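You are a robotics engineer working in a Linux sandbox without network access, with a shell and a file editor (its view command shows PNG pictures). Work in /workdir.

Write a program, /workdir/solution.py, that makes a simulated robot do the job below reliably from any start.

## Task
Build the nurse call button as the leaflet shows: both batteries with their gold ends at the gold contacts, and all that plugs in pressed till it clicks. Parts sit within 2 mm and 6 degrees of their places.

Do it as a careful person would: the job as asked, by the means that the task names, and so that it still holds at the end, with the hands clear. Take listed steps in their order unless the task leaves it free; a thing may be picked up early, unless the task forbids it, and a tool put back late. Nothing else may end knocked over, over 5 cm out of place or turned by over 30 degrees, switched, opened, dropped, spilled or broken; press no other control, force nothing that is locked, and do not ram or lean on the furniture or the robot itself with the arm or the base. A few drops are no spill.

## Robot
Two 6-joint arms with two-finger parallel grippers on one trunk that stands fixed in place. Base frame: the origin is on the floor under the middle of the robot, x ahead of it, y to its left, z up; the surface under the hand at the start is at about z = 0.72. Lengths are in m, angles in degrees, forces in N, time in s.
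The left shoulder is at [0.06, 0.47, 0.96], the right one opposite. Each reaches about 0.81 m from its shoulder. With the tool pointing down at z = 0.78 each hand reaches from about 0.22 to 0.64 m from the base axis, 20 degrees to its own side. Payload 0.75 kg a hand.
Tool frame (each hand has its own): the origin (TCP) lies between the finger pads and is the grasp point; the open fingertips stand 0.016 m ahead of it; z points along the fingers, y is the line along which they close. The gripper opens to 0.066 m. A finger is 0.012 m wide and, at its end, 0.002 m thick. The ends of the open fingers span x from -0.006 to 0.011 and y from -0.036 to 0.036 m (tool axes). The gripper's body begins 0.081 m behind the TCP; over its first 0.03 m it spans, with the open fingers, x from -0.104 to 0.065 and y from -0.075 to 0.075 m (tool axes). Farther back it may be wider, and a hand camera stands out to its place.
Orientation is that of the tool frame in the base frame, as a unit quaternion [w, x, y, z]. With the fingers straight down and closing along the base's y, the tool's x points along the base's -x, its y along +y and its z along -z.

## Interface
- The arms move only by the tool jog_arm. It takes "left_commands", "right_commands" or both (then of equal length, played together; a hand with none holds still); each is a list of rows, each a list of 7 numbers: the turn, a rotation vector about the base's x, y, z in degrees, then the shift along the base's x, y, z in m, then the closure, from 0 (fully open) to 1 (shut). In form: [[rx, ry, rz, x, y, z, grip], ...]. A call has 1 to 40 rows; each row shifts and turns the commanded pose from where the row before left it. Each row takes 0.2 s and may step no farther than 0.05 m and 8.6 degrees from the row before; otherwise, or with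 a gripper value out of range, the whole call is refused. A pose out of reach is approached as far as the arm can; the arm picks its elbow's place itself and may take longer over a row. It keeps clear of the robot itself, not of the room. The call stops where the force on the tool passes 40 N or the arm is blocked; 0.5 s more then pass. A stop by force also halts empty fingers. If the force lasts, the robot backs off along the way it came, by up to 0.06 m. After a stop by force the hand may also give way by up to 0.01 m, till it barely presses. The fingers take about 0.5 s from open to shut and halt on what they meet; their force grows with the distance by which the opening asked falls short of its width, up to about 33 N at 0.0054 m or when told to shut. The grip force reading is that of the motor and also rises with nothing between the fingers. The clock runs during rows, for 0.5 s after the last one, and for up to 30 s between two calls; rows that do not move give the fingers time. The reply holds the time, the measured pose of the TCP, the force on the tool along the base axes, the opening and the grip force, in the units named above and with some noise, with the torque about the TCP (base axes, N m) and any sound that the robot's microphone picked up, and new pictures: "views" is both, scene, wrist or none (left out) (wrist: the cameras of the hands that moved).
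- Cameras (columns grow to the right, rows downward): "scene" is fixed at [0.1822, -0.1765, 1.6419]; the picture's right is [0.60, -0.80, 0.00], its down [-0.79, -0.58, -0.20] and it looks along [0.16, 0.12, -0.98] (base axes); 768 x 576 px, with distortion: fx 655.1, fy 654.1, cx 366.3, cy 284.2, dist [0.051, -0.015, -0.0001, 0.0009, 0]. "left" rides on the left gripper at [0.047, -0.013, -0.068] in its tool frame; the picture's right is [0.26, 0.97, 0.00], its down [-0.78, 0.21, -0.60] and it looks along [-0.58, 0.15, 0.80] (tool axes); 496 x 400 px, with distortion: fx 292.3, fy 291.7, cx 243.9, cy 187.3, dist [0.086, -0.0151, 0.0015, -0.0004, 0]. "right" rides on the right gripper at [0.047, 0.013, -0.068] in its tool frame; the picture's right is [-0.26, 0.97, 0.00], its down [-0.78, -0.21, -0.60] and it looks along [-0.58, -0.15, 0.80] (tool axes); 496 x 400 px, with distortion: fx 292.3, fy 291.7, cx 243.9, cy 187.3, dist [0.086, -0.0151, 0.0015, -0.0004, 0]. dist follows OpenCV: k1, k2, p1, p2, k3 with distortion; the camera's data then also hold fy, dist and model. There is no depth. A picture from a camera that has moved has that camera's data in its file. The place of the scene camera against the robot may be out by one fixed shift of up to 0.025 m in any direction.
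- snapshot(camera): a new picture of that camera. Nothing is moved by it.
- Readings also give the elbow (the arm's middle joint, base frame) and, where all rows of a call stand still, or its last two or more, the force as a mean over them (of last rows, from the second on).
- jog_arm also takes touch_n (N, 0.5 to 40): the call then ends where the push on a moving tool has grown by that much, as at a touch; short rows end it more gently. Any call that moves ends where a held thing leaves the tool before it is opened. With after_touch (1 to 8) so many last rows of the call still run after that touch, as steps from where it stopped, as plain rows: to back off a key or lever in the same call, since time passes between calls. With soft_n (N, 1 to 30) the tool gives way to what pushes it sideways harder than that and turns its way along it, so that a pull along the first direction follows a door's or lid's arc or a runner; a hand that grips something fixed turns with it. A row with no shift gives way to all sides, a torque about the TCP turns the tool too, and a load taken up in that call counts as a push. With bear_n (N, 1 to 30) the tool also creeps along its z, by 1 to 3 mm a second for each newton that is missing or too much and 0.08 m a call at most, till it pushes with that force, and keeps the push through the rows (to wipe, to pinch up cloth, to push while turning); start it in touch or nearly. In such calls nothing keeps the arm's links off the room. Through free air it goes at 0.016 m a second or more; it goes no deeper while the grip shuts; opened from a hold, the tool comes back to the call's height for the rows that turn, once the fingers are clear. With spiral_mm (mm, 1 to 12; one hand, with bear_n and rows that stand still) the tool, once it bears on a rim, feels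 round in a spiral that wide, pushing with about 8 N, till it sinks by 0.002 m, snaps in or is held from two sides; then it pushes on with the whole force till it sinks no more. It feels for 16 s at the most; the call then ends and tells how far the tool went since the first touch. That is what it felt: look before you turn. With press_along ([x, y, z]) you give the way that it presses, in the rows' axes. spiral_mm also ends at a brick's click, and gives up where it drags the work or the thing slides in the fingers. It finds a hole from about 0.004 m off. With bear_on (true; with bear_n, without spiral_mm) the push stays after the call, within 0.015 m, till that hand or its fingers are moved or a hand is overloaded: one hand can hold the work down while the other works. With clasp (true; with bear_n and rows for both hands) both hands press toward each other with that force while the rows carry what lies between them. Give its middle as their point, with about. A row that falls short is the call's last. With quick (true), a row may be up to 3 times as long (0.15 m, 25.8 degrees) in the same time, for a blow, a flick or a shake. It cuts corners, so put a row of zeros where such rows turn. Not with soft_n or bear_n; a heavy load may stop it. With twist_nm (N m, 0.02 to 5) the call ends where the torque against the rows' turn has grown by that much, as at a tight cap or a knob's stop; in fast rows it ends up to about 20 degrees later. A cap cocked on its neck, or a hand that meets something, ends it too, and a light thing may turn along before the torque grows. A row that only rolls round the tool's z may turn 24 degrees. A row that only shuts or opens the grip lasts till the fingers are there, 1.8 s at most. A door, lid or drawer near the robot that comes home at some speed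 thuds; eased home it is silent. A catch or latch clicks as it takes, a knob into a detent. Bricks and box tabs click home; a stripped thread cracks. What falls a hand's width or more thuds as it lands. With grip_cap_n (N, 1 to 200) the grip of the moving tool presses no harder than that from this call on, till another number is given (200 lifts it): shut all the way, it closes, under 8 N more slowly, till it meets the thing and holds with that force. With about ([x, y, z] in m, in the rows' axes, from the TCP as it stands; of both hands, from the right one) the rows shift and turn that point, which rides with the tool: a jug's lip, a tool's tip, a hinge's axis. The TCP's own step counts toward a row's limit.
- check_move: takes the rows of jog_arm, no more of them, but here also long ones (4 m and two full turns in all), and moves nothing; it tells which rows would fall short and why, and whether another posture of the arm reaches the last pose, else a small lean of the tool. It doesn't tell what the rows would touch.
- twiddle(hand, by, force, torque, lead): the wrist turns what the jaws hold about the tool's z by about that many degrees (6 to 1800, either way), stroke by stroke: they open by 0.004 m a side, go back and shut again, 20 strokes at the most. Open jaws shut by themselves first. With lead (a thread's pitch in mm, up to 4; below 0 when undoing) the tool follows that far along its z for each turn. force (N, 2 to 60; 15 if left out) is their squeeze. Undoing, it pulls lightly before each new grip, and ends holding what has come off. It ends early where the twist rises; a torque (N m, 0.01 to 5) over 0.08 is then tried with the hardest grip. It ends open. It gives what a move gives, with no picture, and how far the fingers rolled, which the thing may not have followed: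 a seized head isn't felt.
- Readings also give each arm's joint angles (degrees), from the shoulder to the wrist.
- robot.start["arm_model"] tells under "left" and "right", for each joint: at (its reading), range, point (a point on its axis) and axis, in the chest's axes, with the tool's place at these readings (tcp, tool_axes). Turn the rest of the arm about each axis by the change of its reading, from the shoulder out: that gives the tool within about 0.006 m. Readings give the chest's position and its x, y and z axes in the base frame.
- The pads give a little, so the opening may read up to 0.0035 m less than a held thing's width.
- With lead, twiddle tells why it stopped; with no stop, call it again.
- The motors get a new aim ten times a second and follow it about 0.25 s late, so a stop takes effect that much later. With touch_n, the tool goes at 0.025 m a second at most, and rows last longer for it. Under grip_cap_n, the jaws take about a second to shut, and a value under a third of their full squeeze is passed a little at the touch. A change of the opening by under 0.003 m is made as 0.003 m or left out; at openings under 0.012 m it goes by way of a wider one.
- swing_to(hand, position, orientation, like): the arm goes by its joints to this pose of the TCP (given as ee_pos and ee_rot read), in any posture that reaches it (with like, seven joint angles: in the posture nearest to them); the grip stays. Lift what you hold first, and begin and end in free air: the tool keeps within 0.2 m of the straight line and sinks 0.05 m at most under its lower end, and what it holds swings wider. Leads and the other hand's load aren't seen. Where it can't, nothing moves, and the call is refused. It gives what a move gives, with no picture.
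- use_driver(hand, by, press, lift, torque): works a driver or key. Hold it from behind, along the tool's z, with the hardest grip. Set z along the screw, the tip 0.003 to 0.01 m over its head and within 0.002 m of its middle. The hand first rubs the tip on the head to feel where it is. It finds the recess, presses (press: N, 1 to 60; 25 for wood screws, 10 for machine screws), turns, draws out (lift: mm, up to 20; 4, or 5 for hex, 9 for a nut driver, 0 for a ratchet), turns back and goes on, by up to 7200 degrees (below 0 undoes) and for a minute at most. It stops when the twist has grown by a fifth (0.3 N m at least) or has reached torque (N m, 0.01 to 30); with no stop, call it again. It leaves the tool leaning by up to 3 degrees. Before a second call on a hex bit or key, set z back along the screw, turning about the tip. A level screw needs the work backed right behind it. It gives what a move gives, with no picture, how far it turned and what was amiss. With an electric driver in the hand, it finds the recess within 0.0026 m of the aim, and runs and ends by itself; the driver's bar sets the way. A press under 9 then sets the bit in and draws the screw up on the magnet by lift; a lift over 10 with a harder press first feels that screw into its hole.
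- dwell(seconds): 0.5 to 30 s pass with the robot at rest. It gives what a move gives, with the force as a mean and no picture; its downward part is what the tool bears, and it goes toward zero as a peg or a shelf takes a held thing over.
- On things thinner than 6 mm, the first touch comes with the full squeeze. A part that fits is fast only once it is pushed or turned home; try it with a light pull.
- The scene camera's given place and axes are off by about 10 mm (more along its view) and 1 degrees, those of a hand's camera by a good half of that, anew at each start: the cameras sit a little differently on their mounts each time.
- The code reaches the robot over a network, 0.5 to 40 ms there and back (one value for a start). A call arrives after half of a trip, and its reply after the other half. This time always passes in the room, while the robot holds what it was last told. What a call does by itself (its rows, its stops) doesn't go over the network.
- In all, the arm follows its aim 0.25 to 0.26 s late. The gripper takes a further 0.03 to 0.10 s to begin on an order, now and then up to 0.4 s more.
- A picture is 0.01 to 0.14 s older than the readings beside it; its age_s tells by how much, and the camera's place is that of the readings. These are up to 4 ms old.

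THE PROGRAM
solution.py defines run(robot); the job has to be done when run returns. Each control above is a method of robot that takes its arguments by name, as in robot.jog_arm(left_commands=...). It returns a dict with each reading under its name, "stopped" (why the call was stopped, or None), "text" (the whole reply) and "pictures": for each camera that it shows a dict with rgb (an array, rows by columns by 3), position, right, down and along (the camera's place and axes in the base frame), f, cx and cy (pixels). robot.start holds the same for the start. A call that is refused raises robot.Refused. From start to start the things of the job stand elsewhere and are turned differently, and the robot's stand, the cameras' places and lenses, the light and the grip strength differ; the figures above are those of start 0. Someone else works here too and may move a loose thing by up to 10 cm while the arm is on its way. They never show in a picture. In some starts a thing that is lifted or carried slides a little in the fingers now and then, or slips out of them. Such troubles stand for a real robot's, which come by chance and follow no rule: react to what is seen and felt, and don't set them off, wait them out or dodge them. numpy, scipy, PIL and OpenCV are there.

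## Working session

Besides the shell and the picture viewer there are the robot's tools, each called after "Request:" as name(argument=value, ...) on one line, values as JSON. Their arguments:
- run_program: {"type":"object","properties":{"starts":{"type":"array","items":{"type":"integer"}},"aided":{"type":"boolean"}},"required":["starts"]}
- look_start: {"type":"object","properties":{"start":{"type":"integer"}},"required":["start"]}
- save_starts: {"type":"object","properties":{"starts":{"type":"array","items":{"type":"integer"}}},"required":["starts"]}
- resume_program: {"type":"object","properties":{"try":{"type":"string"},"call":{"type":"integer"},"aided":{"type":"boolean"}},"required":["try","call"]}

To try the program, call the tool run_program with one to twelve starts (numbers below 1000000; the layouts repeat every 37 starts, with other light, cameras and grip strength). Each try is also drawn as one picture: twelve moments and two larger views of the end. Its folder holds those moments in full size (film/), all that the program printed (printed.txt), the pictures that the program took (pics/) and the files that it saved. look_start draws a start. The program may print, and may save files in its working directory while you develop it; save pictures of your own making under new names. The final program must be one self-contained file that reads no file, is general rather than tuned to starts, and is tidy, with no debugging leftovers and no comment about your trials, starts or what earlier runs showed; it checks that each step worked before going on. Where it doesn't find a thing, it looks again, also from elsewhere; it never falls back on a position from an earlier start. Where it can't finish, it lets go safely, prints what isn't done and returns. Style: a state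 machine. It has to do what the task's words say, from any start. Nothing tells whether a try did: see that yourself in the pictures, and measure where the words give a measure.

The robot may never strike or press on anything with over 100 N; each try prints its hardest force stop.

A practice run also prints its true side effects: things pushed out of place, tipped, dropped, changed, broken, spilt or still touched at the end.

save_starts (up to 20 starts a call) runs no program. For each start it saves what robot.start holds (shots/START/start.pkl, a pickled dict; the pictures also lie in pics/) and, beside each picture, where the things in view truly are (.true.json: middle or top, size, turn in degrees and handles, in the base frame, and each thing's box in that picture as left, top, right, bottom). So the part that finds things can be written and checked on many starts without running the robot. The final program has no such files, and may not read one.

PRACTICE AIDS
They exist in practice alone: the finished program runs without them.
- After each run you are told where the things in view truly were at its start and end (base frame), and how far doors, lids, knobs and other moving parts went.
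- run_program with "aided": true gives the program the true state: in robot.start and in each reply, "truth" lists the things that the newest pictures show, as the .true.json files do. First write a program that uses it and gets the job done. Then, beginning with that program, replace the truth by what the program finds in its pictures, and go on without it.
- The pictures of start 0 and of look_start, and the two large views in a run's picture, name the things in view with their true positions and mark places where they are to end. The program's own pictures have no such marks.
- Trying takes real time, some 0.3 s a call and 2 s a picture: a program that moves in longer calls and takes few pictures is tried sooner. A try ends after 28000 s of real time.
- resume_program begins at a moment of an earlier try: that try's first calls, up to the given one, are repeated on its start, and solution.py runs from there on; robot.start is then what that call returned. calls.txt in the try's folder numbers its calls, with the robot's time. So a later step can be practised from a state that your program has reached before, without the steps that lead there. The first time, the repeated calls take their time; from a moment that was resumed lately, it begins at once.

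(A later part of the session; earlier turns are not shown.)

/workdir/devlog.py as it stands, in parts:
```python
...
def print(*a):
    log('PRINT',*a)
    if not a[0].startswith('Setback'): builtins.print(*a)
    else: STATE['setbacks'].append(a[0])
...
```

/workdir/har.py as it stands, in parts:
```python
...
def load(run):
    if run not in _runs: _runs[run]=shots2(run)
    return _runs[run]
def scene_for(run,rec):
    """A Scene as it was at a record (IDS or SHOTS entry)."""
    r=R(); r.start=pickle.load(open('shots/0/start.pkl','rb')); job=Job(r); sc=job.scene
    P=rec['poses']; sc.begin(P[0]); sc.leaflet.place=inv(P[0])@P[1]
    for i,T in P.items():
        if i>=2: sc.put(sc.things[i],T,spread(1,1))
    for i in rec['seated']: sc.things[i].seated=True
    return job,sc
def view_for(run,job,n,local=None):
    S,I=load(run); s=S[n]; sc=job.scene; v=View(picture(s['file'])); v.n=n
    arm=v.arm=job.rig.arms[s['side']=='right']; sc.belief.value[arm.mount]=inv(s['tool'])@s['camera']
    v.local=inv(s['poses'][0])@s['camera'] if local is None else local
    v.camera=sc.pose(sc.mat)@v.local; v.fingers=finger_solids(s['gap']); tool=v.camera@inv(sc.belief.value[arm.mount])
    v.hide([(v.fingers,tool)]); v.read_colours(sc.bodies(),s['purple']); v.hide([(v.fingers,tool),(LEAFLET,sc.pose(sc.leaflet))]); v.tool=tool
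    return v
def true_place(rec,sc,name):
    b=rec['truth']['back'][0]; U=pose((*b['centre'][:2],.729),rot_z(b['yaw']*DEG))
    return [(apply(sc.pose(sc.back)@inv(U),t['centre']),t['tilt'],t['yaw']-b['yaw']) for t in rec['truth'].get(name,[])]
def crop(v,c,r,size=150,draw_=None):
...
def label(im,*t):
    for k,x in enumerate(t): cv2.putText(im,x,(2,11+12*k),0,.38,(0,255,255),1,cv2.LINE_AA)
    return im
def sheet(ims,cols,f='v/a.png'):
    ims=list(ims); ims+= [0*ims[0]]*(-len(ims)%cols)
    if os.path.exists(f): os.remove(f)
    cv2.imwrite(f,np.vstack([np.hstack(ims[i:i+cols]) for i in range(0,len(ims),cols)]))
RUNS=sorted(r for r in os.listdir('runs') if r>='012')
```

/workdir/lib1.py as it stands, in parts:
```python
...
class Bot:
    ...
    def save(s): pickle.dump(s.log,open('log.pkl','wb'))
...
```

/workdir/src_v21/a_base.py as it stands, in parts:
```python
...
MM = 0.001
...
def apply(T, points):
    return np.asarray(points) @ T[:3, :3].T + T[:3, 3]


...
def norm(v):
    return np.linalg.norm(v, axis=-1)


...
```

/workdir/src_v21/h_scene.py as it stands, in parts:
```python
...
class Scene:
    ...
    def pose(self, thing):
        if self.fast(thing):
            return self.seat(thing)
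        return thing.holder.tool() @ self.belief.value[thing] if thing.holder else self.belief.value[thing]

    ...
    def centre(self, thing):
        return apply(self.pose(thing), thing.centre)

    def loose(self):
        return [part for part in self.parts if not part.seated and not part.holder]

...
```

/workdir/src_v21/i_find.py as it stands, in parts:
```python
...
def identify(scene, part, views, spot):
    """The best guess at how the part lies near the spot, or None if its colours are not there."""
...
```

View /workdir/v/a.png

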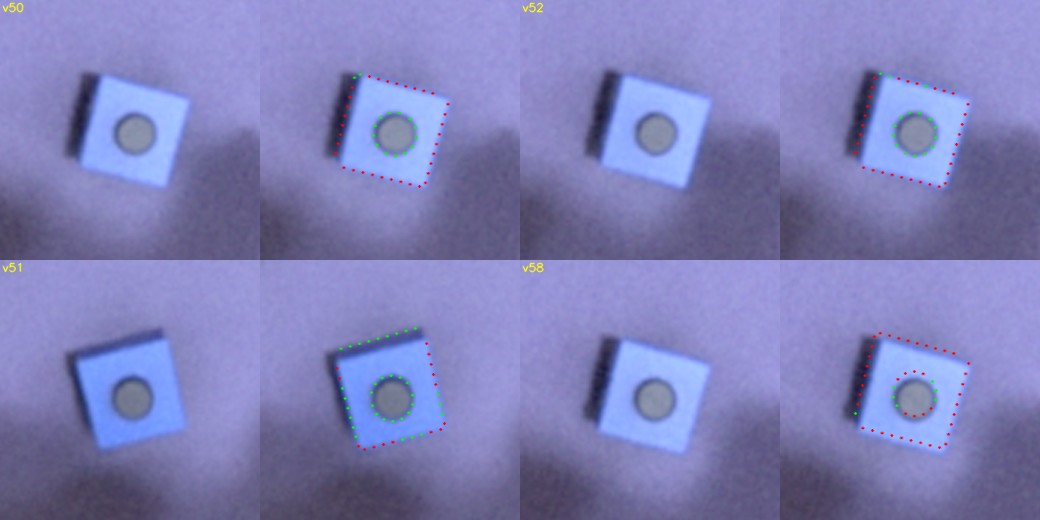

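```bash
cd /workdir && grep -E 'lamp|PRINT' runs/043_start64/log.txt | awk '$1<=900' | cut -c1-190 | head -90; cat src/i_find.py
```

```text
  13     id9 lamp [2] merit 0.79 odd 0.15 sure 1 U[-254.5  -59.5    6.3] tilt 90 yaw -111 | err [ 75.5 114.5   8.3] tilt 86 yaw -73 0.9s
  13     id10 lamp [2] merit 0.79 odd 0.00 sure 1 U[-333.6 -175.    -2.2] tilt 0 yaw 91 | err [-3.6 -1.  -0.2] tilt 86 yaw -73 0.9s
  13     id11 lamp [2] merit -0.31 odd 0.30 sure 0 U[-257.3 -184.5    7.8] tilt 112 yaw -180 | err [ 72.7 -10.5   9.8] tilt 86 yaw -73 0.9s
  27     id18 lamp [3] merit 0.21 odd 0.15 sure 1 U[ -65.6 -147.2    6.3] tilt 90 yaw 154 | err [264.4  26.8   8.3] tilt 86 yaw -73 0.9s
  27     id19 lamp [3] merit 0.12 odd 0.30 sure 0 U[ -48.  -102.1    8.3] tilt 108 yaw -24 | err [282.   71.9  10.3] tilt 86 yaw -73 0.9s
  27     id20 lamp [3] merit 0.29 odd 0.25 sure 0 U[ -72.  -103.4    9.4] tilt 10 yaw 92 | err [258.   70.6  11.4] tilt 86 yaw -73 0.9s
  40     id27 lamp [4] merit 0.28 odd 0.30 sure 0 U[ -29.7 -114.     9.2] tilt 67 yaw -24 | err [300.3  60.   11.2] tilt 86 yaw -73 1.0s
  40     id28 lamp [4] merit 0.14 odd 0.30 sure 0 U[ -46.2 -119.4    8. ] tilt 64 yaw -28 | err [283.8  54.6  10. ] tilt 86 yaw -73 1.8s
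  40     id29 lamp [4] merit 0.30 odd 0.30 sure 0 U[ -18.1 -120.     8.3] tilt 66 yaw -24 | err [311.9  54.   10.3] tilt 86 yaw -73 1.7s
  66     id41 lamp [5] merit 0.23 odd 0.15 sure 0 U[ 149.1 -185.    12.2] tilt 91 yaw -113 | err [479.1 -11.   14.2] tilt 86 yaw -73 0.8s
  66     id42 lamp [5] merit 0.09 odd 0.30 sure 0 U[ 179.1 -184.    10.2] tilt 113 yaw 180 | err [509.1 -10.   12.2] tilt 86 yaw -73 1.1s
  66     id43 lamp [5] none 0.0s
  79     id53 lamp [6] merit 0.48 odd 0.15 sure 0 U[  82.5 -190.2    8.7] tilt 86 yaw -2 | err [412.5 -16.2  10.7] tilt 86 yaw -73 0.8s
  79     id54 lamp [6] merit 0.40 odd 0.00 sure 1 U[  29.7 -143.7    6.8] tilt 0 yaw 90 | err [359.7  30.3   8.8] tilt 86 yaw -73 0.9s
  79     id55 lamp [6] merit 0.49 odd 0.15 sure 0 U[  82.5 -190.2    8.6] tilt 86 yaw -2 | err [412.5 -16.2  10.6] tilt 86 yaw -73 1.7s
  96     id67 lamp [7] merit 0.16 odd 0.00 sure 1 U[ -93.2 -102.6    6.8] tilt 0 yaw 89 | err [236.8  71.4   8.8] tilt 86 yaw -73 0.9s
  96     id68 lamp [7] merit 0.14 odd 0.30 sure 0 U[-64.5 -96.    8.8] tilt 60 yaw -24 | err [265.5  78.   10.8] tilt 86 yaw -73 0.9s
  96     id69 lamp [7] merit 0.22 odd 0.30 sure 0 U[ -44.3 -105.8    9.1] tilt 60 yaw -27 | err [285.7  68.2  11.1] tilt 86 yaw -73 0.9s
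 128     id84 lamp [8] none 0.0s
 128     id85 lamp [8] none 0.0s
 128     id86 lamp [8] none 0.0s
 128 - search lamp left #26 cpu 81   
 128 - examine lamp left #26 cpu 81   
 136     id96 lamp [11] merit 0.74 odd 0.15 sure 1 U[-330.3 -172.9   -2.9] tilt 89 yaw 101 | err [-0.3  1.1 -0.9] tilt 86 yaw -73 1.7s
 146     id97 lamp [11, 12, 13] merit 0.69 odd 0.30 sure 0 U[-331.  -173.2   -2.1] tilt 88 yaw 102 | err [-1.   0.8 -0.1] tilt 86 yaw -73 5.8s
 146     id99 lamp [11] merit 0.69 odd 0.15 sure 1 U[-330.3 -172.9   -2.8] tilt 89 yaw 101 | err [-0.3  1.1 -0.8] tilt 86 yaw -73 0.9s
 146     id100 lamp [11] merit -0.16 odd 0.30 sure 0 U[-288.5 -103.1  -19.6] tilt 141 yaw 93 | err [ 41.5  70.9 -17.6] tilt 86 yaw -73 0.8s
 146     id101 lamp [11] merit -0.10 odd 0.00 sure 0 U[-284.2 -191.5    7.7] tilt 2 yaw 90 | err [ 45.8 -17.5   9.7] tilt 86 yaw -73 0.9s
 146 PRINT Setback: the lamp is not where it was.
 146 - recover lamp left #32 cpu 98   
 161 == next_part lamp left #33 cpu 98   
 181     id117 lamp [14] merit 0.23 odd 0.00 sure 0 U[  57.6 -195.4    2.7] tilt 10 yaw 86 | err [387.6 -21.4   4.7] tilt 86 yaw -73 1.1s
 181     id118 lamp [14] none 0.0s
 181     id119 lamp [14] merit -0.30 odd 0.00 sure 0 U[ 117.7 -190.9    8.2] tilt 5 yaw 89 | err [447.7 -16.9  10.2] tilt 86 yaw -73 1.0s
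 181 PRINT Setback: the radio is not where it was.
 212     id134 lamp [17] merit -0.11 odd 0.15 sure 0 U[-298.3  -14.5    7.7] tilt 94 yaw -178 | err [ 31.7 159.5   9.7] tilt 86 yaw -73 1.2s
 212     id135 lamp [17] merit 0.50 odd 0.15 sure 1 U[-256.3  -62.1    6.5] tilt 90 yaw -109 | err [ 73.7 111.9   8.5] tilt 86 yaw -73 1.0s
 212     id136 lamp [17] none 0.0s
 243 PRINT Setback: the part slipped out of the left hand.
 258     id152 lamp [22] merit 0.71 odd 0.30 sure 0 U[-262.2  -57.8    7.6] tilt 123 yaw 162 | err [ 67.8 116.2   9.6] tilt 86 yaw -73 1.1s
 258     id153 lamp [22] none 0.0s
 258     id154 lamp [22] none 0.0s
 314     id163 lamp [32] merit 0.55 odd 0.15 sure 1 U[-259.1  -60.6    6.4] tilt 90 yaw 72 | err [ 70.9 113.4   8.4] tilt 86 yaw -73 1.1s
 337     id169 lamp [33] merit -0.05 odd 0.15 sure 1 U[-333.9 -175.3   -2.6] tilt 90 yaw 93 | err [-3.9 -1.3 -0.6] tilt 86 yaw -73 1.2s
 337     id170 lamp [33] merit -0.04 odd 0.15 sure 1 U[-269.   -56.1    6.3] tilt 90 yaw -2 | err [ 61.  117.9   8.3] tilt 86 yaw -73 1.3s
 337     id171 lamp [33] none 0.0s
 394 - search lamp left #145 cpu 156   
 394 - examine lamp left #145 cpu 156   
 400     id177 lamp [43] merit 0.80 odd 0.15 sure 1 U[-257.1  -60.1    6.4] tilt 90 yaw 69 | err [ 72.9 113.9   8.4] tilt 86 yaw -73 2.3s
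 411     id178 lamp [43, 44, 45] merit 0.76 odd 0.25 sure 0 U[-257.   -60.5    8.7] tilt 59 yaw 78 | err [ 73.  113.5  10.7] tilt 86 yaw -73 6.2s
 411    v45 lamp ok 32/57 s2.4 [0.6 0.7 3.2] [19.5 -8.  -0.3]
 411 - decide lamp left #151 cpu 170 U[-256.8  -60.4    9.4] tilt 80 yaw 72 | err [ 73.2 113.6  11.4] tilt 86 yaw -73 [206.8  -1.3  82.    0.9] 
 411 - plan lamp left #151 cpu 170   
 411 - pick lamp left #151 cpu 174   
 428    v46 lamp BAD 19/59 s0.7 [0.1 0.5 0.4] [-0.8 -1.1  0.6]
 428    v46 lamp BAD 20/61 s2.2 [-1.  -2.1  4.1] [-1.1  0.9 -0.6]
 428 PRINT Setback: the lamp is not where it was.
 428 - recover lamp left #153 cpu 174   
 429 == next_part lamp left #154 cpu 174   
 429 - examine lamp left #154 cpu 174   
 435     id187 lamp [47] merit 0.26 odd 0.30 sure 0 U[-256.2  -55.5    2.6] tilt 68 yaw -94 | err [ 73.8 118.5   4.6] tilt 86 yaw -73 1.2s
 435     id189 lamp [47] merit 0.25 odd 0.30 sure 0 U[-257.8  -57.4    6.1] tilt 57 yaw -86 | err [ 72.2 116.6   8.1] tilt 86 yaw -73 1.3s
 435     id190 lamp [47] merit -0.08 odd 0.30 sure 0 U[-110.4   -6.5   25. ] tilt 66 yaw -42 | err [219.6 167.5  27. ] tilt 86 yaw -73 1.2s
 435     id191 lamp [47] merit -0.10 odd 0.30 sure 0 U[-111.    -7.    25.4] tilt 66 yaw -41 | err [219.  167.   27.4] tilt 86 yaw -73 2.2s
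 435 PRINT Setback: the lamp is not where it was.
 435 - recover lamp left #156 cpu 186   
 448 == next_part lamp left #157 cpu 186   
 448 - search lamp left #157 cpu 186   
 459     id196 lamp [48] merit -0.06 odd 0.00 sure 0 U[ -72.7 -170.9    6.9] tilt 0 yaw 90 | err [257.3   3.1   8.9] tilt 86 yaw -73 1.9s
 459     id197 lamp [48] merit -0.00 odd 0.25 sure 0 U[-284.4   21.6    8.8] tilt 26 yaw -90 | err [ 45.6 195.6  10.8] tilt 86 yaw -73 1.0s
 459     id198 lamp [48] merit -0.42 odd 0.00 sure 0 U[ -90.8 -164.2    6.9] tilt 0 yaw 90 | err [239.2   9.8   8.9] tilt 86 yaw -73 1.0s
 476     id207 lamp [49] none 0.0s
 476     id208 lamp [49] none 0.0s
 476     id209 lamp [49] merit -0.10 odd 0.15 sure 0 U[ 150.8 -183.7    9.5] tilt 89 yaw 102 | err [480.8  -9.7  11.5] tilt 86 yaw -73 1.1s
 495     id213 lamp [50] merit 0.41 odd 0.25 sure 0 U[-336.1 -178.8   -5. ] tilt 19 yaw -150 | err [-6.1 -4.8 -3. ] tilt 86 yaw -73 0.8s
 495     id214 lamp [50] merit -0.48 odd 0.15 sure 1 U[-368.2 -211.    -2.7] tilt 90 yaw 91 | err [-38.2 -37.   -0.7] tilt 86 yaw -73 0.8s
 495 PRINT Setback: the lamp is nowhere to be seen.
 495 - recover lamp left #166 cpu 212   
 495 == next_part lamp left #166 cpu 212   
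 495 - search lamp left #166 cpu 212   
 506     id218 lamp [51] merit -0.01 odd 0.00 sure 0 U[-65.8  22.4  11.8] tilt 3 yaw 89 | err [264.2 196.4  13.8] tilt 86 yaw -73 1.2s
 512     id222 lamp [52] merit -0.04 odd 0.15 sure 0 U[-305.7   42.    -1.9] tilt 90 yaw 4 | err [ 24.3 216.    0.1] tilt 86 yaw -73 1.2s
 512     id223 lamp [52] merit 0.34 odd 0.00 sure 1 U[-331.4 -186.6   -2.2] tilt 0 yaw 90 | err [ -1.4 -12.6  -0.2] tilt 86 yaw -73 1.0s
 512     id224 lamp [52] merit 0.27 odd 0.00 sure 0 U[-297.1   82.5   12.1] tilt 11 yaw 94 | err [ 32.9 256.5  14.1] tilt 86 yaw -73 1.2s
 525     id229 lamp [53] merit 0.29 odd 0.30 sure 0 U[-123.2  -90.2    7.7] tilt 111 yaw 63 | err [206.8  83.8   9.7] tilt 86 yaw -73 2.2s
 525     id230 lamp [53] none 0.0s
 525     id231 lamp [53] merit 0.01 odd 0.15 sure 0 U[-79.   14.7  10.6] tilt 86 yaw 92 | err [251.  188.7  12.6] tilt 86 yaw -73 2.2s
 525 PRINT Setback: the lamp is nowhere to be seen.
 525 - recover lamp left #172 cpu 233   
 525 == next_part lamp left #172 cpu 233   


# ---------------------------------------------------------------- finding things

FIELD, CELL = np.array([[-360, -216], [360, 124]]) * MM, 2 * MM
FIELD_GRID = np.stack(np.meshgrid(*[np.arange(low, high, CELL) for low, high in FIELD.T], [0.0]), -1)[:, :, 0]
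ALONG_LEAFLET = np.arange(-0.29, 0.29, CELL)
PATCH_HALF, EDGE_LEVEL, EDGE_WEIGHT = 32, 0.08, 3.0
PATCH_GRID = np.stack(np.meshgrid(*[np.arange(-PATCH_HALF, PATCH_HALF + 1.0)] * 2, [1]), -1)[:, :, 0]
FAINT, LIKELY, PROMISING, FOUND, SURE, CERTAIN = 0.35, 0.55, 0.7, 0.85, 1.1, 1.5
SPINS_OF_RADIO = pose(RADIO[0].frame[:3, 3]) @ turns(4, rot_y) @ pose(-RADIO[0].frame[:3, 3])


def find_work_board(view):
    """The work board's frame from a picture of the whole table, as the place where a rectangle of its size is
    most purple against its surroundings; None if its edges are not there."""
    height, cell = TABLE_HEIGHT + MAT_THICKNESS * MM, 5 * MM
    purple = np.clip(tints(view.rgb)[..., 1:].sum(2), -0.2, 0.6)
    grid = np.stack([*np.meshgrid(*[np.arange(-0.7, 0.7, cell)] * 2), np.zeros((280, 280))], -1)
    inner = np.rint(2 * MAT[0].half[:2] / cell).astype(int)
    best, middle = -np.inf, None
    for yaw in np.arange(-180, 0, 2.5) * DEG:
        frame = pose((0.4, 0, height), rot_z(yaw))
        flat = view.sample(view.project(apply(frame, grid)), purple)
        score = 2 * cv2.boxFilter(flat, -1, tuple(inner), normalize=False) - cv2.boxFilter(flat, -1, tuple(inner + 16), normalize=False)
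        score -= np.median(flat) * (2 * inner.prod() - (inner + 16).prod())
        if score.max() > best:
            best, middle = score.max(), frame @ pose(grid.reshape(-1, 3)[score.argmax()])
    frame = middle @ pose(-MAT[0].frame[:3, 3] * (1, 1, 0))
    result = fit(view, MAT, [], frame, np.linalg.inv(spread(15, (1, 1, 3))), (14, 8, 5, 3))
    level = pose((*result.frame[:2, 3], height), rot_z(np.arctan2(result.frame[1, 0], result.frame[0, 0])))
    return level if result.support > 0.4 else None


def leaflet_votes(scene, view):
    """How much the picture speaks for paper rather than table at each place along the leaflet's foot."""
    sheet = scene.pose(scene.mat) @ pose(LEAFLET_PLACE) @ LEAFLET[0].frame
    points = apply(sheet, np.stack(np.meshgrid(ALONG_LEAFLET, 0, np.arange(-0.14, -0.09, 0.005)), -1)[0])
    seen = view.sees(points.reshape(-1, 3), []).reshape(points.shape[:2])
    return ((view.sample(view.project(points), view.unlike[PAINT["table"]]) - 0.5) * seen).mean(1)


def place_leaflet(scene, votes):
    shifts = np.arange(-0.06, 0.06, CELL)
    fits = (np.abs(ALONG_LEAFLET - shifts[:, None]) < LEAFLET[0].half[0]) @ votes - np.abs(shifts)
    scene.leaflet.place = pose(LEAFLET_PLACE + (shifts[fits.argmax()], 0, 0))


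class Ground:
    """How high the known things stand above the work board's top, over the field where parts may lie."""

    def __init__(self, scene, *without):
        self.frame = scene.pose(scene.mat)
        eye = apply(self.frame, 100 * UP)
        ways = apply(self.frame, FIELD_GRID).reshape(-1, 3) - eye
        depth = cast(scene.bodies(scene.leaflet, *without)[:-1], eye, unit(ways))[0]
        self.height = np.maximum(norm(ways) - depth, -MAT_THICKNESS * MM).reshape(FIELD_GRID.shape[:2])

    def cells(self, points):
        cells = np.rint((apply(inv(self.frame), points)[:, :2] - FIELD[0]) / CELL).astype(int)
        return tuple(np.clip(cells[:, ::-1], 0, np.array(self.height.shape) - 1).T)

    def under(self, points):
        return self.height[self.cells(points)] + self.frame[2, 3]

    def rest(self, part, centre, turn):
        """How high the middle of a part that is so turned comes to lie, and whether the ground is level there."""
        offsets = (part.points - part.centre) @ turn.T
        inner, outer = self.under(centre + offsets * 0.6), self.under(centre + offsets + 4 * MM * unit(offsets))
        return (inner - offsets[:, 2]).max(), np.ptp(outer) < 2 * MM


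def attitudes(part):
    """The different ways in which a part may lie: its turns, how unusual they are, and whether it lies on a face."""
    ways = {0: 0, 12: 0.3}
    if part.topples:
        ways = {0: 0, 90: 0.15, 26: 0.25, 64: 0.3} | ({45: 0.25} if part.shiny else {180: 0.15, 118: 0.3, 152: 0.3})
    alike = SPINS_OF_RADIO @ part.alike[:, None] if part.shiny else part.alike
    return [(choices, ways[angle], angle % 90 == 0) for angle, choices in tilted_turns(ways, alike)]


def doubled(x, y):
    """Directions with their angles doubled, which makes opposite ones the same."""
    return np.stack([x * x - y * y, 2 * x * y], -1)


class Patch:
    """The piece of a picture round a spot, seen square on: how much each pixel speaks for each of the part's paints,
    and which way its edges run."""

    def __init__(self, scene, view, part, spot):
        view.camera = scene.pose(scene.mat) @ view.local
        self.view, self.part, self.eye = view, part, view.camera[:3, 3]
        self.others = scene.bodies(part) + [(view.fingers, view.camera @ inv(scene.belief.value[view.arm.mount]))]
        far, self.aim = norm(spot - self.eye), unit(spot - self.eye)
        self.pitch = (1.3 * part.radius + 14 * MM) / PATCH_HALF
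        side = unit(np.cross(self.aim, view.camera[:3, 1])) * self.pitch / far
        self.axes = np.array([side, np.cross(self.aim, side), self.aim])
        self.rays = unit(PATCH_GRID @ self.axes).reshape(-1, 3)
        pixels = view.project(self.eye + self.rays)
        depth, behind, _ = cast(self.others, self.eye, self.rays)
        self.free = view.shows(pixels, 0) & (depth > far - part.radius - 10 * MM)
        self.gain = np.maximum(view.evidence(pixels, behind), -0.3 if part.shiny else -1) * self.free
        self.far, self.ring = far, 2 * np.pi * part.radius * view.focal[0] / far / 3
        self.mass, self.girth = self.votes(3).sum(), 2 * np.pi * part.radius / self.pitch / 1.5
        scale = self.pitch / far * view.focal[0]
        logs = np.log(cv2.GaussianBlur(view.rgb, (0, 0), 0.5 * max(scale, 1)) + 12)
        logs = view.sample(pixels.reshape(*PATCH_GRID.shape[:2], 2), logs)
        edges = doubled(*np.gradient(logs, axis=(1, 0))).sum(2) / min(scale, 1) ** 2
        edges *= (self.free.reshape(edges.shape[:2]) / (norm(edges) + EDGE_LEVEL ** 2))[..., None]
        self.layers = np.c_[self.gain[part.paints].T, edges.reshape(-1, 2)].astype(np.float32).reshape(*edges.shape[:2], -1)

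    def votes(self, margin):
        """How much each pixel speaks for the part, as far as it would reach from the aim, and `margin` mm more."""
        near = norm(self.rays - self.aim) < (self.part.radius + margin * MM) / self.far
        return np.maximum(self.gain[self.part.paints].max(0) - 0.15, 0) * near

    def centred(self):
        """The same patch, aimed at the middle of the pixels that speak for the part."""
        patch = copy.copy(self)
        for margin in (10, 8, 6, 4, 3, 3):
            votes = patch.votes(margin)
            patch.aim, patch.mass = unit(votes @ self.rays + 1e-6 * patch.aim), votes.sum()
        return patch

    def place(self, points):
        """Where points lie in the patch."""
        ways = (points - self.eye) @ np.linalg.inv(self.axes)
        return ways[..., :2] / ways[..., 2:]

    def edges(self, T):
        """The rows and columns that the part's edges at T run through, and their doubled normals."""
        points, tangents = plain_outline(self.part.solids, T, self.eye, 1.5 * self.pitch)
        places = self.place(points)
        columns, rows = np.clip(np.rint(places).astype(int) + PATCH_HALF, 0, 2 * PATCH_HALF).T
        return rows, columns, -doubled(*unit(self.place(points + MM * tangents) - places).T)

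    def match(self, T, reach=0.0):
        """Slides the part's picture at T by up to `reach`; returns the best score for filling the pixels that speak
        for it and for lying along edges, and the ray that the part's middle is then on."""
        paint = cast([(self.part.solids, T)], self.eye, self.rays)[1]
        covered, template = (paint >= 0) & self.free, np.zeros_like(self.layers)
        filling = (paint[covered, None] == self.part.paints) * 2 / (covered.sum() + self.mass + 20)
        template.reshape(len(paint), -1)[covered, :-2] = filling
        rows, columns, normals = self.edges(T)
        np.add.at(template[..., -2:], (rows, columns), normals * EDGE_WEIGHT / (len(rows) + self.girth))
        n = int(reach / self.pitch) + 1
        scores = cv2.matchTemplate(np.pad(self.layers, ((n, n), (n, n), (0, 0))), template, cv2.TM_CCORR)
        _, score, _, shift = cv2.minMaxLoc(scores)
        return score, unit(np.r_[self.place(apply(T, self.part.centre)) + shift - n, 1] @ self.axes)

    def detail(self, T):
        """How well the edges show that lie inside the part's outline at T; they tell its top from its foot."""
        covered = (cast([(self.part.solids, T)], self.eye, self.rays)[1] >= 0).reshape(self.layers.shape[:2])
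        rows, columns, normals = self.edges(T)
        inner = cv2.erode(covered.astype(np.uint8), np.ones((5, 5)), borderValue=0)[rows, columns] > 0
        shown = max((self.layers[rows[inner] + i, columns[inner] + j, -2:] * normals[inner]).sum()
                    for i in (-1, 0, 1) for j in (-1, 0, 1))
        return (2 * shown - 0.25 * inner.sum()) / self.girth


def plain_outline(solids, T, eye, spacing):
    """Points and tangents on those edges of a part at T that the part itself does not hide."""
    found = []
    for solid in (solid for solid in solids if solid.style in (PLAIN, SHINY, HOLLOW)):
        frame, (points, tangents) = T @ solid.frame, outline(solid, apply(inv(T), eye), spacing)
        found.append(np.c_[apply(frame, points * solid.half), unit(tangents * solid.half) @ frame[:3, :3].T])
    points, tangents = np.hsplit(np.vstack(found), 2)
    seen = cast([(solids, T)], eye, unit(points - eye))[0] > norm(points - eye) - 2 * MM
    return points[seen], tangents[seen]


def crossing(eyes, rays, height, weight):
    """The point nearest to these lines of sight, drawn toward the given height."""
    across = np.eye(3) - rays[:, :, None] * rays[:, None]
    return np.linalg.solve(across.sum(0) + weight * np.outer(UP, UP), np.einsum("nij,nj->i", across, eyes) + weight * height * UP)


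class Guess:
    """One way in which a part may lie at a spot. Its merit tells how well that explains the pictures, its rank how
    it stands against other ways to lie there."""

    def __init__(self, patches, ground, spot, turn, oddness, flat):
        self.patches, self.oddness, self.flat, part = patches, oddness, flat, patches[0].part
        eyes, rays = np.array([(patch.eye, patch.aim) for patch in patches]).swapaxes(0, 1)
        for reach in (None, 0.5 * part.radius + 5 * MM, 1.2 * MM):
            height, level = ground.rest(part, spot, turn)
            self.sure = level and flat
            spot = crossing(eyes, rays, height, 9 if self.sure else 0.05)
            self.pose = pose(spot - turn @ part.centre, turn)
            if reach:
                scores, rays = map(np.array, zip(*[patch.match(self.pose, reach) for patch in patches]))
        self.merit = self.rank = scores.mean()

    def noise(self, shift, yaw):
        lean = (0.7 if self.sure else 3) if self.flat else 10
        return spread((shift, shift, 0.5 if self.sure else 3), (lean, lean, yaw))

    def refine(self):
        """Fits the outline to one picture after the other, and rates the guess by edges and colours together."""
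        part = self.patches[0].part
        prior, scores, self.poses = np.linalg.inv(self.noise(3 + part.radius / MM / 8, 10)), [], []
        for patch in self.patches:
            result = fit(patch.view, part.solids, patch.others, self.pose, prior, (8, 5, 3, 3))
            self.pose, prior = result.frame, np.linalg.inv(np.linalg.inv(prior + result.information) + spread(0.9, 0.4))
            scores.append(0.6 * (result.agreement / max(patch.ring, 10) + patch.match(self.pose)[0]) - 0.2)
            self.poses.append(self.pose)
        self.merit = self.rank = np.mean(scores) - self.oddness / len(scores)
        if part.topples and not part.shiny:
            self.rank += np.mean([patch.detail(T) for patch, T in zip(self.patches, self.poses)])
        return self

    def face_socket(self):
        """The radio's four long faces have the same outline: turns it so that its foot is the face that shows a
        dark socket, or else the lowest one that no picture shows to be blank."""
        signs = [[socket_sign(patch.view, T @ spin) for patch, T in zip(self.patches, self.poses)] for spin in SPINS_OF_RADIO]
        self.pose = self.pose @ SPINS_OF_RADIO[np.argmax(np.sum(signs, 1) + 0.2 * (self.pose @ SPINS_OF_RADIO)[:, 2, 2])]


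def socket_sign(view, T):
    """From -1 to 1, how much a picture speaks for a socket in the foot of a radio at T: by a dark dip both along
    and across that face."""
    facing = -unit(view.camera[:3, 3] - T[:3, 3]) @ T[:3, 2]
    x, y = np.meshgrid(np.arange(-4.5, 4.6, 0.5), np.arange(-8.5, 8.6, 0.5))
    pixels = view.project(apply(T, np.stack([x, y, 0 * x], -1) * MM))
    if facing < 0.3 or not view.shows(pixels).all():
        return 0
    level = np.log(view.sample(pixels).mean(2) + 8)
    dips = [min(line[:4].max(), line[-4:].max()) - line[3:-3].min() for line in (level[8:-8].mean(0), level[:, 6:-6].mean(1))]
    return np.clip(min(dips) / 0.15 - 1, -1, 1) * min(facing / 0.6, 1)


def identify(scene, part, views, spot):
    """The best guess at how the part lies near the spot, or None if its colours are not there."""
    plain = [Patch(scene, view, part, spot) for view in views]
    centred = [patch.centred() for patch in plain]
    drifted = any(norm(a.aim - b.aim) * a.far > 0.5 * part.radius for a, b in zip(plain, centred))
    options = [[patch for patch in patches if patch.mass > 16] for patches in [centred, plain][:1 + drifted]]
    if not any(options):
        return None
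    ground, chosen = Ground(scene, part, *[other for other in scene.loose() if other.topples]), []
    for patches, (choices, *kind) in itertools.product(filter(None, options), attitudes(part)):
        guesses = ranked(Guess(patches, ground, spot, turn, *kind) for turn in choices)
        chosen += [guess.refine() for guess in guesses[:len(patches) + 1 if part.topples else 4]]
    best = ranked(guess.refine() for guess in ranked(chosen)[:4])[0]
    if part.shiny:
        best.face_socket()
    return best


def ranked(guesses):
    return sorted(guesses, key=lambda guess: -guess.rank)


def locate(scene, part, views, spot, least, share=0):
    """Looks for the part near the spot, and takes it to lie there if the pictures bear that out and show that
    share of it; a fainter likeness is kept as a lead."""
    guess = identify(scene, part, views, spot)
    if not guess or guess.merit < least or views[0].shows(views[0].project(apply(guess.pose, part.points))).mean() < share:
        if guess and guess.merit > FAINT:
            part.leads.append((guess.merit, guess.pose))
        return False
    scene.put(part, guess.pose, guess.noise(2, 4))
    part.flat, part.sure = guess.flat, guess.sure and guess.merit > SURE
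    return True


def sightings(scene, view, part, unexplained):
    """The spots where the picture shows the part's colours although nothing known has them there."""
    grid = apply(scene.pose(scene.mat), FIELD_GRID + UP * part.centre[2])
    pixels = view.project(grid)
    flat = view.sample((pixels - 0.5) / 2, unexplained[part.paints].max(0).clip(0, 1)) * view.shows(pixels, 0)
    score = cv2.GaussianBlur(flat * ((grid - view.camera[:3, 3]) @ view.camera[:3, 2] > 0), (0, 0), part.radius / CELL / 2)
    spots = []
    while score.max() > 0.12 and len(spots) < 3:
        spots.append(grid.reshape(-1, 3)[score.argmax()])
        score[norm(grid - spots[-1]) < 2 * part.radius + 5 * MM] = 0
    return spots


def ruled_out(part, spot):
    return any(norm((spot - wrong)[:2]) < 0.012 for wrong in part.ruled_out)


def best_lead(scene, part, least=FAINT):
    """The pose of the part's best likeness that has been neither looked into nor explained by another thing."""
    for merit, T in sorted(part.leads, key=lambda lead: -lead[0]):
        spot = apply(T, part.centre)
        if merit > least and not ruled_out(part, spot) and distances(scene.bodies(part, scene.mat), spot[None])[0] > 3 * MM:
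            return T
    return None


def review(scene, view, settled=None):
    """Brings the loose parts up to date with a picture: those that should show in it, and those that do so anew.
    The `settled` part is left as it is."""
    view.hide([(view.fingers, view.arm.tool()), (LEAFLET, scene.pose(scene.leaflet))])
    parts = sorted((part for part in scene.loose() if part is not settled), key=lambda part: (part.shiny, -part.radius))
    for part in [part for part in parts if part.known]:
        centre = scene.centre(part)
        if view.sees(centre + 0.6 * part.radius * np.c_[CUBE[::2, :2], np.zeros(4)], scene.bodies(part)).all():
            part.known = locate(scene, part, [view], centre, LIKELY)
            if part.known:
                parts.remove(part)
    unexplained = None
    for part in sorted(parts, key=lambda part: part.known):
        if unexplained is None:
            pixels, _, behind = view.render(scene.bodies())
            unexplained = view.evidence(pixels, behind)
        for spot in sightings(scene, view, part, unexplained):
            if locate(scene, part, [view], spot, CERTAIN if part.known else SURE if ruled_out(part, spot) else FOUND, 0.8):
                unexplained = None
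                break
```

```bash
cd /workdir && export OMP_NUM_THREADS=1 OPENBLAS_NUM_THREADS=1; cat har.py | head -60; grep -E 'id[0-9]+ lamp' runs/043_start64/log.txt | awk '$1>=525 && $1<=900' | grep -E 'err \[ ?-?[0-9]\.' | cut -c1-190; cat > t54.py <<'E'
from har import *
import sys
run=sys.argv[1]; U=np.array(eval(sys.argv[2]))*MM; ims=[]
for n in map(int,sys.argv[3:]):
    S,I=load(run); job,sc=scene_for(run,S[n]); v=view_for(run,job,n)
    ims+= [label(crop(v,apply(sc.pose(sc.back),U),0.03,260),f'v{n}')]
sheet(ims,4)
E
python t54.py 043_start64 "(-330,-174,-2)" 11 12 13 50; cp v/a.png v/b.png; python t54.py 043_start64 "(-257,-60,6)" 43 44 45 46; python - <<'E'
from PIL import Image
a=Image.open('/workdir/v/a.png'); b=Image.open('/workdir/v/b.png'); c=Image.new('RGB',(a.width,a.height*2)); c.paste(b,(0,0)); c.paste(a,(0,a.height)); c.save('/workdir/v/a.png')
E
```

```text
from dev import *
from cal4 import shots2
class R: pass
_jobs={}
_runs={}
def load(run):
    if run not in _runs: _runs[run]=shots2(run)
    return _runs[run]
def scene_for(run,rec):
    """A Scene as it was at a record (IDS or SHOTS entry)."""
    r=R(); r.start=pickle.load(open('shots/0/start.pkl','rb')); job=Job(r); sc=job.scene
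    P=rec['poses']; sc.begin(P[0]); sc.leaflet.place=inv(P[0])@P[1]
    for i,T in P.items():
        if i>=2: sc.put(sc.things[i],T,spread(1,1))
    for i in rec['seated']: sc.things[i].seated=True
    return job,sc
def view_for(run,job,n,local=None):
    S,I=load(run); s=S[n]; sc=job.scene; v=View(picture(s['file'])); v.n=n
    arm=v.arm=job.rig.arms[s['side']=='right']; sc.belief.value[arm.mount]=inv(s['tool'])@s['camera']
    v.local=inv(s['poses'][0])@s['camera'] if local is None else local
    v.camera=sc.pose(sc.mat)@v.local; v.fingers=finger_solids(s['gap']); tool=v.camera@inv(sc.belief.value[arm.mount])
    v.hide([(v.fingers,tool)]); v.read_colours(sc.bodies(),s['purple']); v.hide([(v.fingers,tool),(LEAFLET,sc.pose(sc.leaflet))]); v.tool=tool
    return v
def true_place(rec,sc,name):
    b=rec['truth']['back'][0]; U=pose((*b['centre'][:2],.729),rot_z(b['yaw']*DEG))
    return [(apply(sc.pose(sc.back)@inv(U),t['centre']),t['tilt'],t['yaw']-b['yaw']) for t in rec['truth'].get(name,[])]
def crop(v,c,r,size=150,draw_=None):
    px=v.project(c); w=max(int(r*v.focal[0]/norm(c-v.camera[:3,3])),8); s=size/(2*w)
    M=np.array([[s,0,size/2-s*px[0]],[0,s,size/2-s*px[1]]]); im=cv2.warpAffine(v.rgb[...,::-1],M,(size,size),flags=cv2.INTER_CUBIC)
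    im=(255*(im/np.percentile(v.rgb,99.5)).clip(0,1)**.7).astype(np.uint8).copy()
    if draw_:
        e=Edges(v,[draw_[0]],draw_[1],3)
        if len(e.points):
            o,g=e.search(v,2)
            for p,ok in zip(e.pixels,(abs(o)<1.2)&(g>.15)): q=M@np.r_[p,1]; cv2.circle(im,(int(q[0]*16),int(q[1]*16)),12,(0,255,0) if ok else (0,0,255),-1,cv2.LINE_AA,4)
    return im
def label(im,*t):
    for k,x in enumerate(t): cv2.putText(im,x,(2,11+12*k),0,.38,(0,255,255),1,cv2.LINE_AA)
    return im
def sheet(ims,cols,f='v/a.png'):
    ims=list(ims); ims+= [0*ims[0]]*(-len(ims)%cols)
    if os.path.exists(f): os.remove(f)
    cv2.imwrite(f,np.vstack([np.hstack(ims[i:i+cols]) for i in range(0,len(ims),cols)]))
RUNS=sorted(r for r in os.listdir('runs') if r>='012')
 785     id341 lamp [69] merit 0.41 odd 0.15 sure 1 U[-330.7 -181.1   -3.2] tilt 90 yaw 102 | err [-0.7 -7.1 -1.2] tilt 86 yaw -73 1.3s
 876     id384 lamp [75] merit 1.48 odd 0.15 sure 1 U[-330.6 -172.9   -3.5] tilt 90 yaw 104 | err [-0.6  1.1 -1.5] tilt 86 yaw -73 2.3s
 889     id385 lamp [75, 76, 77] merit 0.92 odd 0.15 sure 1 U[-330.6 -173.8   -2.1] tilt 89 yaw 104 | err [-0.6  0.2 -0.1] tilt 86 yaw -73 6.8s
```

View /workdir/v/a.png

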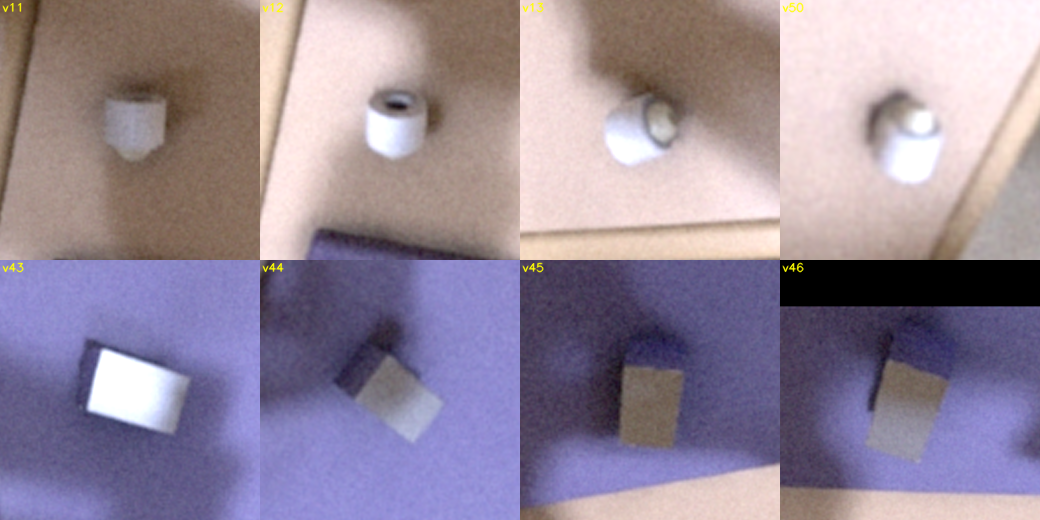

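```bash
cd /workdir && export OMP_NUM_THREADS=1 OPENBLAS_NUM_THREADS=1; cat dev.py; sed -n 1,60p src/b_shapes.py; cat > t55.py <<'E'
from har import *
import sys,time
# all three-view identifications of lamp/radio in runs >= 041: merit of both readings
for run in [r for r in RUNS if r[:3] in sys.argv[1:]]:
    try: S,I=load(run)
    except Exception as e: continue
    for k,rec in enumerate(I):
        if len(rec['views'])<3 or rec['merit'] is None or rec['part'] not in (5,6) or rec['merit']>1.1: continue
        job,sc=scene_for(run,rec); part=sc.things[rec['part']]; other=sc.things[11-rec['part']]
        if other.seated: continue
        views=[view_for(run,job,n,l) for n,l in rec['views']]
        c=apply(rec['pose'],part.centre)
        d=[min([norm((p[0]-c)[:2]) for p in true_place(rec,sc,t.name)] or [9])/MM for t in (part,other)]
        was=other.known; part.known=False
        if was and norm(sc.centre(other)-c)>0.03: print(run,k,part.name,'%.2f'%rec['merit'],'other known elsewhere','d %.0f %.0f'%tuple(d)); continue
        g=identify(sc,other,views,c)
        print(run,k,part.name,'%.2f'%rec['merit'],other.name,g and '%.2f'%g.merit,'d %.0f %.0f'%tuple(d),flush=True)
E
timeout 550 python t55.py 039 041 043
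```

```text
import glob,json,pickle,sys,time,os
for f in sorted(glob.glob('/workdir/src/[a-y]_*.py')): exec(compile(open(f).read(),f,'exec'))
from mont import mont
import kin
np.set_printoptions(precision=2,suppress=True,linewidth=170)
def draw(view,targets,others,s=1,box_=None,allpts=False):
    im=view.rgb[...,::-1]; im=(255*(im/max(np.percentile(im,99.7),1)).clip(0,1)**.7).astype(np.uint8)
    x0,y0,x1,y1=box_ or (0,0,view.width,view.height)
    im=cv2.resize(im[y0:y1,x0:x1],None,fx=s,fy=s,interpolation=cv2.INTER_CUBIC)
    def put(p,c):
        for q in p:
            q=(q-(x0,y0)+.5)*s-.5; cv2.circle(im,(int(q[0]*16),int(q[1]*16)),12 if s>1.5 else 8,c,-1,cv2.LINE_AA,4)
    if allpts:
        for solids,T in targets:
            for so in solids:
                p,_=outline(so,apply(inv(T),view.camera[:3,3]),allpts*MM); put(view.project(apply(T@so.frame,p*so.half)),(0,255,255))
        return im
    e=Edges(view,targets,others,3)
    if len(e.points):
        p=e.pixels; o,g=e.search(view,2); ok=(abs(o)<1.2)&(g>.15)
        put(p[ok],(0,255,0)); put(p[~ok],(0,0,255))
    return im

info=lambda a,b: np.linalg.inv(spread(a,b))
def around(view,T,w):
    u,v=np.clip(view.project(T[:3,3]).astype(int),w,(view.width-w,view.height-w)); return (u-w,v-w,u+w,v+w)
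np.set_printoptions(threshold=200)
def picture(f):
    p=json.load(open(f+'.json')); p['rgb']=cv2.imread(f+'.png')[...,::-1]; return p
def shots(run):
    S=pickle.load(open(f'/workdir/runs/{run}/shots.pkl','rb')); F=sorted([f[:-4] for f in glob.glob(f'/workdir/runs/{run}/pics/*.png') if '/000_' not in f],key=lambda f:int(f.split('/')[-1].split('_')[0])); k=0
    for s in S:
        if s['call']==0: s['file']=f"/workdir/runs/{run}/pics/000_{s['side']}"
        else: s['file']=F[k]; k+=1
    return S
def shot(s):
    v=View(picture(s['file'])); v.camera=s['camera']; v.fingers=(finger_solids(s['gap']),s['tool']); v.hide([v.fingers]); return v
def gam(v,box_=None,s=1): return draw(v,[],[],s,box_,allpts=1)
def rectify(v,U,x0,x1,y0,y1,s,z=0):
    X,Y=np.meshgrid(np.arange(x0,x1,1/s),np.arange(y1,y0,-1/s)); P=apply(U,np.stack([X,Y,0*X+z],-1)*MM); px=v.project(P)
    im=v.sample(px)*(v.shows(px,0)&((P-v.camera[:3,3])@v.camera[:3,2]>0))[...,None]; im=(255*(im[...,::-1]/np.percentile(v.rgb,99.5)).clip(0,1)**.7).astype(np.uint8).copy()
    st=50 if s<3 else 10
    for x in range(int(np.ceil(x0/st))*st,x1,st): cv2.line(im,(int((x-x0)*s),0),(int((x-x0)*s),6),(0,255,255)); cv2.putText(im,str(x),(int((x-x0)*s)-12,17),0,.35,(0,255,255))
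    for y in range(int(np.ceil(y0/st))*st,y1,st): cv2.line(im,(0,int((y1-y)*s)),(6,int((y1-y)*s)),(0,255,255)); cv2.putText(im,str(y),(8,int((y1-y)*s)+4),0,.35,(0,255,255))
    return im


# ---------------------------------------------------------------- shapes

# Each paint's usual colour, then its tints against the work board's: the least and most brightness, red against
# green with its spread, blue against yellow with its spread.
COLOURS = {
    "purple": ((84, 78, 142), (-1.3, 0.6, 0.00, 0.045, 0.00, 0.07)),
    "table": ((160, 130, 118), (-1.2, 1.0, 0.10, 0.035, -0.63, 0.07)),
    "white": ((165, 166, 182), (-0.4, 1.4, -0.04, 0.05, -0.35, 0.10)),
    "cream": ((160, 155, 145), (-0.5, 1.2, -0.02, 0.06, -0.48, 0.11)),
    "grey": ((95, 95, 104), (-1.2, 1.5, -0.03, 0.06, -0.38, 0.12)),
    "black": ((26, 26, 33), (-4.0, -0.7, -0.05, 0.07, -0.28, 0.11)),
    "glossy": ((26, 26, 33), (-4.0, 0.1, -0.05, 0.07, -0.28, 0.11)),
    "hole": ((30, 30, 45), (-4.0, -0.3, -0.03, 0.30, -0.30, 0.30)),
    "green": ((22, 92, 60), (-1.5, 0.5, -0.95, 0.28, -0.29, 0.15)),
    "gold": ((125, 92, 22), (-1.3, 0.9, 0.24, 0.10, -1.50, 0.30)),
    "blue": ((22, 50, 140), (-1.6, 0.5, -0.45, 0.18, 0.58, 0.22)),
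    "red": ((140, 20, 28), (-1.9, 0.3, 1.45, 0.40, -1.10, 0.32)),
    "orange": ((175, 78, 18), (-1.4, 0.5, 0.67, 0.14, -1.85, 0.42)),
}
PAINT = {name: k for k, name in enumerate(COLOURS)}
LOG_COLOUR = np.log(np.array([colour for colour, _ in COLOURS.values()]) + 12)
TINTS = np.array([tint for _, tint in COLOURS.values()], np.float32)
BOX, CYLINDER, BALL = range(3)
PLAIN, MUTE, DRAWN, HOLLOW, SHINY = range(5)
CUBE = np.array([(x, y, z) for x in (-1, 1) for y in (-1, 1) for z in (-1, 1)], float)
FACES = [np.flatnonzero(CUBE[:, axis] == side) for axis in range(3) for side in (-1, 1)]
EDGES = [(*np.intersect1d(FACES[f], FACES[g]), f, g) for f in range(6) for g in range(f // 2 * 2 + 2, 6)]


class Solid:
    """A box (tapered if `corners` are given), an upright cylinder or an ellipsoid, given in mm.

    The style tells how it shows: PLAIN by its outline, MUTE too faintly to be tracked, DRAWN as a thin printed
    line, HOLLOW as the dark opening of a hole, SHINY by the edges of its broad faces, with any contrast.
    """

    def __init__(self, kind, colour, centre, size, style=PLAIN, turn=None, corners=CUBE):
        self.kind, self.paint, self.style, self.corners = kind, PAINT[colour], style, corners
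        self.frame = pose(np.array(centre) * MM, turn)
        self.half = np.array(size) * MM / 2
        faces = np.array([corners[face] for face in {BOX: FACES, CYLINDER: FACES[4:], BALL: FACES[4:]}[kind]])
        normals = unit(np.cross(faces[:, 1] - faces[:, 0], faces[:, 2] - faces[:, 0]))
        self.normals = normals * np.sign((normals * (faces[:, 0] - corners.mean(0))).sum(1))[:, None]
        self.levels = (self.normals * faces[:, 0]).sum(1)


def box(colour, x, y, z, length, width, style=PLAIN):
    return Solid(BOX, colour, (x, y, (z[0] + z[1]) / 2), (length, width, z[1] - z[0]), style)


def disc(colour, x, y, z, diameter, style=PLAIN):
    return Solid(CYLINDER, colour, (x, y, (z[0] + z[1]) / 2), (diameter, diameter, z[1] - z[0]), style)


def dome(colour, z, height, diameter, style=PLAIN):
    return Solid(BALL, colour, (0, 0, z), (diameter, diameter, 2 * height), style)


041_start32 107 radio 0.26 other known elsewhere d 246 173
041_start33 96 radio 0.31 other known elsewhere d 167 231
043_start48 118 lamp 0.14 other known elsewhere d 231 305
043_start49 178 lamp 1.08 other known elsewhere d 1 262
043_start57 89 radio 0.40 lamp 0.09 d 326 374
043_start57 154 lamp 0.59 radio 1.35 d 93 2
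043_start63 68 radio 0.43 other known elsewhere d 239 386
043_start64 97 lamp 0.69 other known elsewhere d 1 135
043_start64 116 radio -0.02 lamp -0.44 d 348 396
043_start64 178 lamp 0.76 radio 1.06 d 135 0
043_start64 385 lamp 0.92 other known elsewhere d 1 136
```

```bash
cd /workdir && export OMP_NUM_THREADS=1 OPENBLAS_NUM_THREADS=1; cat > t55.py <<'E'
from har import *
import sys,time
for run in [r for r in RUNS if r[:3] in sys.argv[1:]]:
    try: S,I=load(run)
    except Exception as e: continue
    for k,rec in enumerate(I):
        if len(rec['views'])<3 or rec['merit'] is None or rec['merit']>1.1: continue
        job,sc=scene_for(run,rec); part=sc.things[rec['part']]
        c=apply(rec['pose'],part.centre)
        try: d=min([norm((p[0]-c)[:2]) for p in true_place(rec,sc,part.name)] or [9])/MM
        except KeyError: continue
        o=''
        if rec['merit']>.5:
            views=[view_for(run,job,n,l) for n,l in rec['views']]; part.known=False
            for other in sc.loose():
                if other is not part and other.topples:
                    g=identify(sc,other,views,c)
                    if g: o+=' %s %.2f'%(other.name,g.merit)
        print(run,k,part.name,'%.2f'%rec['merit'],'d %.0f'%d,'|',o,flush=True)
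E
(timeout 560 python t55.py 036 037 038 039 > /tmp/a1.txt 2>&1 &) ; timeout 560 python t55.py 041 043 > /tmp/a2.txt 2>&1; sleep 5; cat /tmp/a1.txt /tmp/a2.txt
```

```text
036_start1 99 radio 1.09 d 1 |  switch 0.17
036_start1 104 radio 1.07 d 1 |  switch -0.33
036_start14 146 radio 0.84 d 1 | 
036_start16 97 radio 0.28 d 236 | 
036_start16 119 lamp 0.32 d 42 | 
036_start16 160 radio 1.07 d 1 | 
036_start18 110 radio 0.24 d 367 | 
036_start25 151 radio 1.09 d 1 |  switch 0.01
036_start3 245 battery 1.08 d 2 |  key -0.22
036_start32 200 radio 0.45 d 300 | 
036_start34 110 radio 0.44 d 352 | 
036_start34 198 battery 0.91 d 1 |  key -0.44
036_start5 114 lamp 0.41 d 103 | 
036_start5 146 lamp 0.97 d 2 |  radio 0.19 switch -0.36 lens -0.16 key -0.32
036_start7 105 lamp 0.80 d 2 |  radio 0.33
036_start7 116 radio 1.03 d 1 |  switch 0.18 lens 0.05 key -0.14
041_start17 138 radio 1.03 d 0 | 
041_start21 101 radio 0.24 d 308 | 
041_start29 115 radio 0.91 d 1 |  switch -0.45 key -0.23
041_start29 121 radio 1.03 d 1 |  switch -0.82 key 1.32
041_start29 137 switch 0.95 d 1 | 
041_start29 139 switch 0.95 d 1 | 
041_start29 141 switch 0.63 d 1 | 
041_start29 192 switch 1.03 d 0 | 
041_start3 128 battery 1.10 d 2 |  key -0.27
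041_start32 107 radio 0.26 d 246 | 
041_start32 156 radio 0.44 d 252 | 
041_start32 171 radio 0.52 d 294 |  switch -0.80
041_start32 184 radio 0.14 d 81 | 
041_start32 200 radio 1.10 d 1 |  switch -0.04
041_start33 96 radio 0.31 d 167 | 
041_start35 110 buzzer 0.36 d 68 | 
041_start35 156 buzzer 0.27 d 144 | 
043_start45 91 radio 0.53 d 310 | 
043_start45 99 radio 1.07 d 1 |  switch -0.16 lens -0.67
043_start45 112 switch 0.57 d 1 | 
043_start48 118 lamp 0.14 d 231 | 
043_start49 178 lamp 1.08 d 1 |  radio 0.78 switch -0.27
043_start57 89 radio 0.40 d 326 | 
043_start57 154 lamp 0.59 d 93 |  radio 1.35
043_start63 68 radio 0.43 d 239 | 
043_start63 116 radio -0.01 d 181 | 
043_start63 122 radio 0.45 d 202 | 
043_start64 97 lamp 0.69 d 1 |  buzzer -0.12 radio 0.38
043_start64 116 radio -0.02 d 348 | 
043_start64 178 lamp 0.76 d 135 |  radio 1.06 switch -0.25
043_start64 385 lamp 0.92 d 1 |  radio 0.39
```

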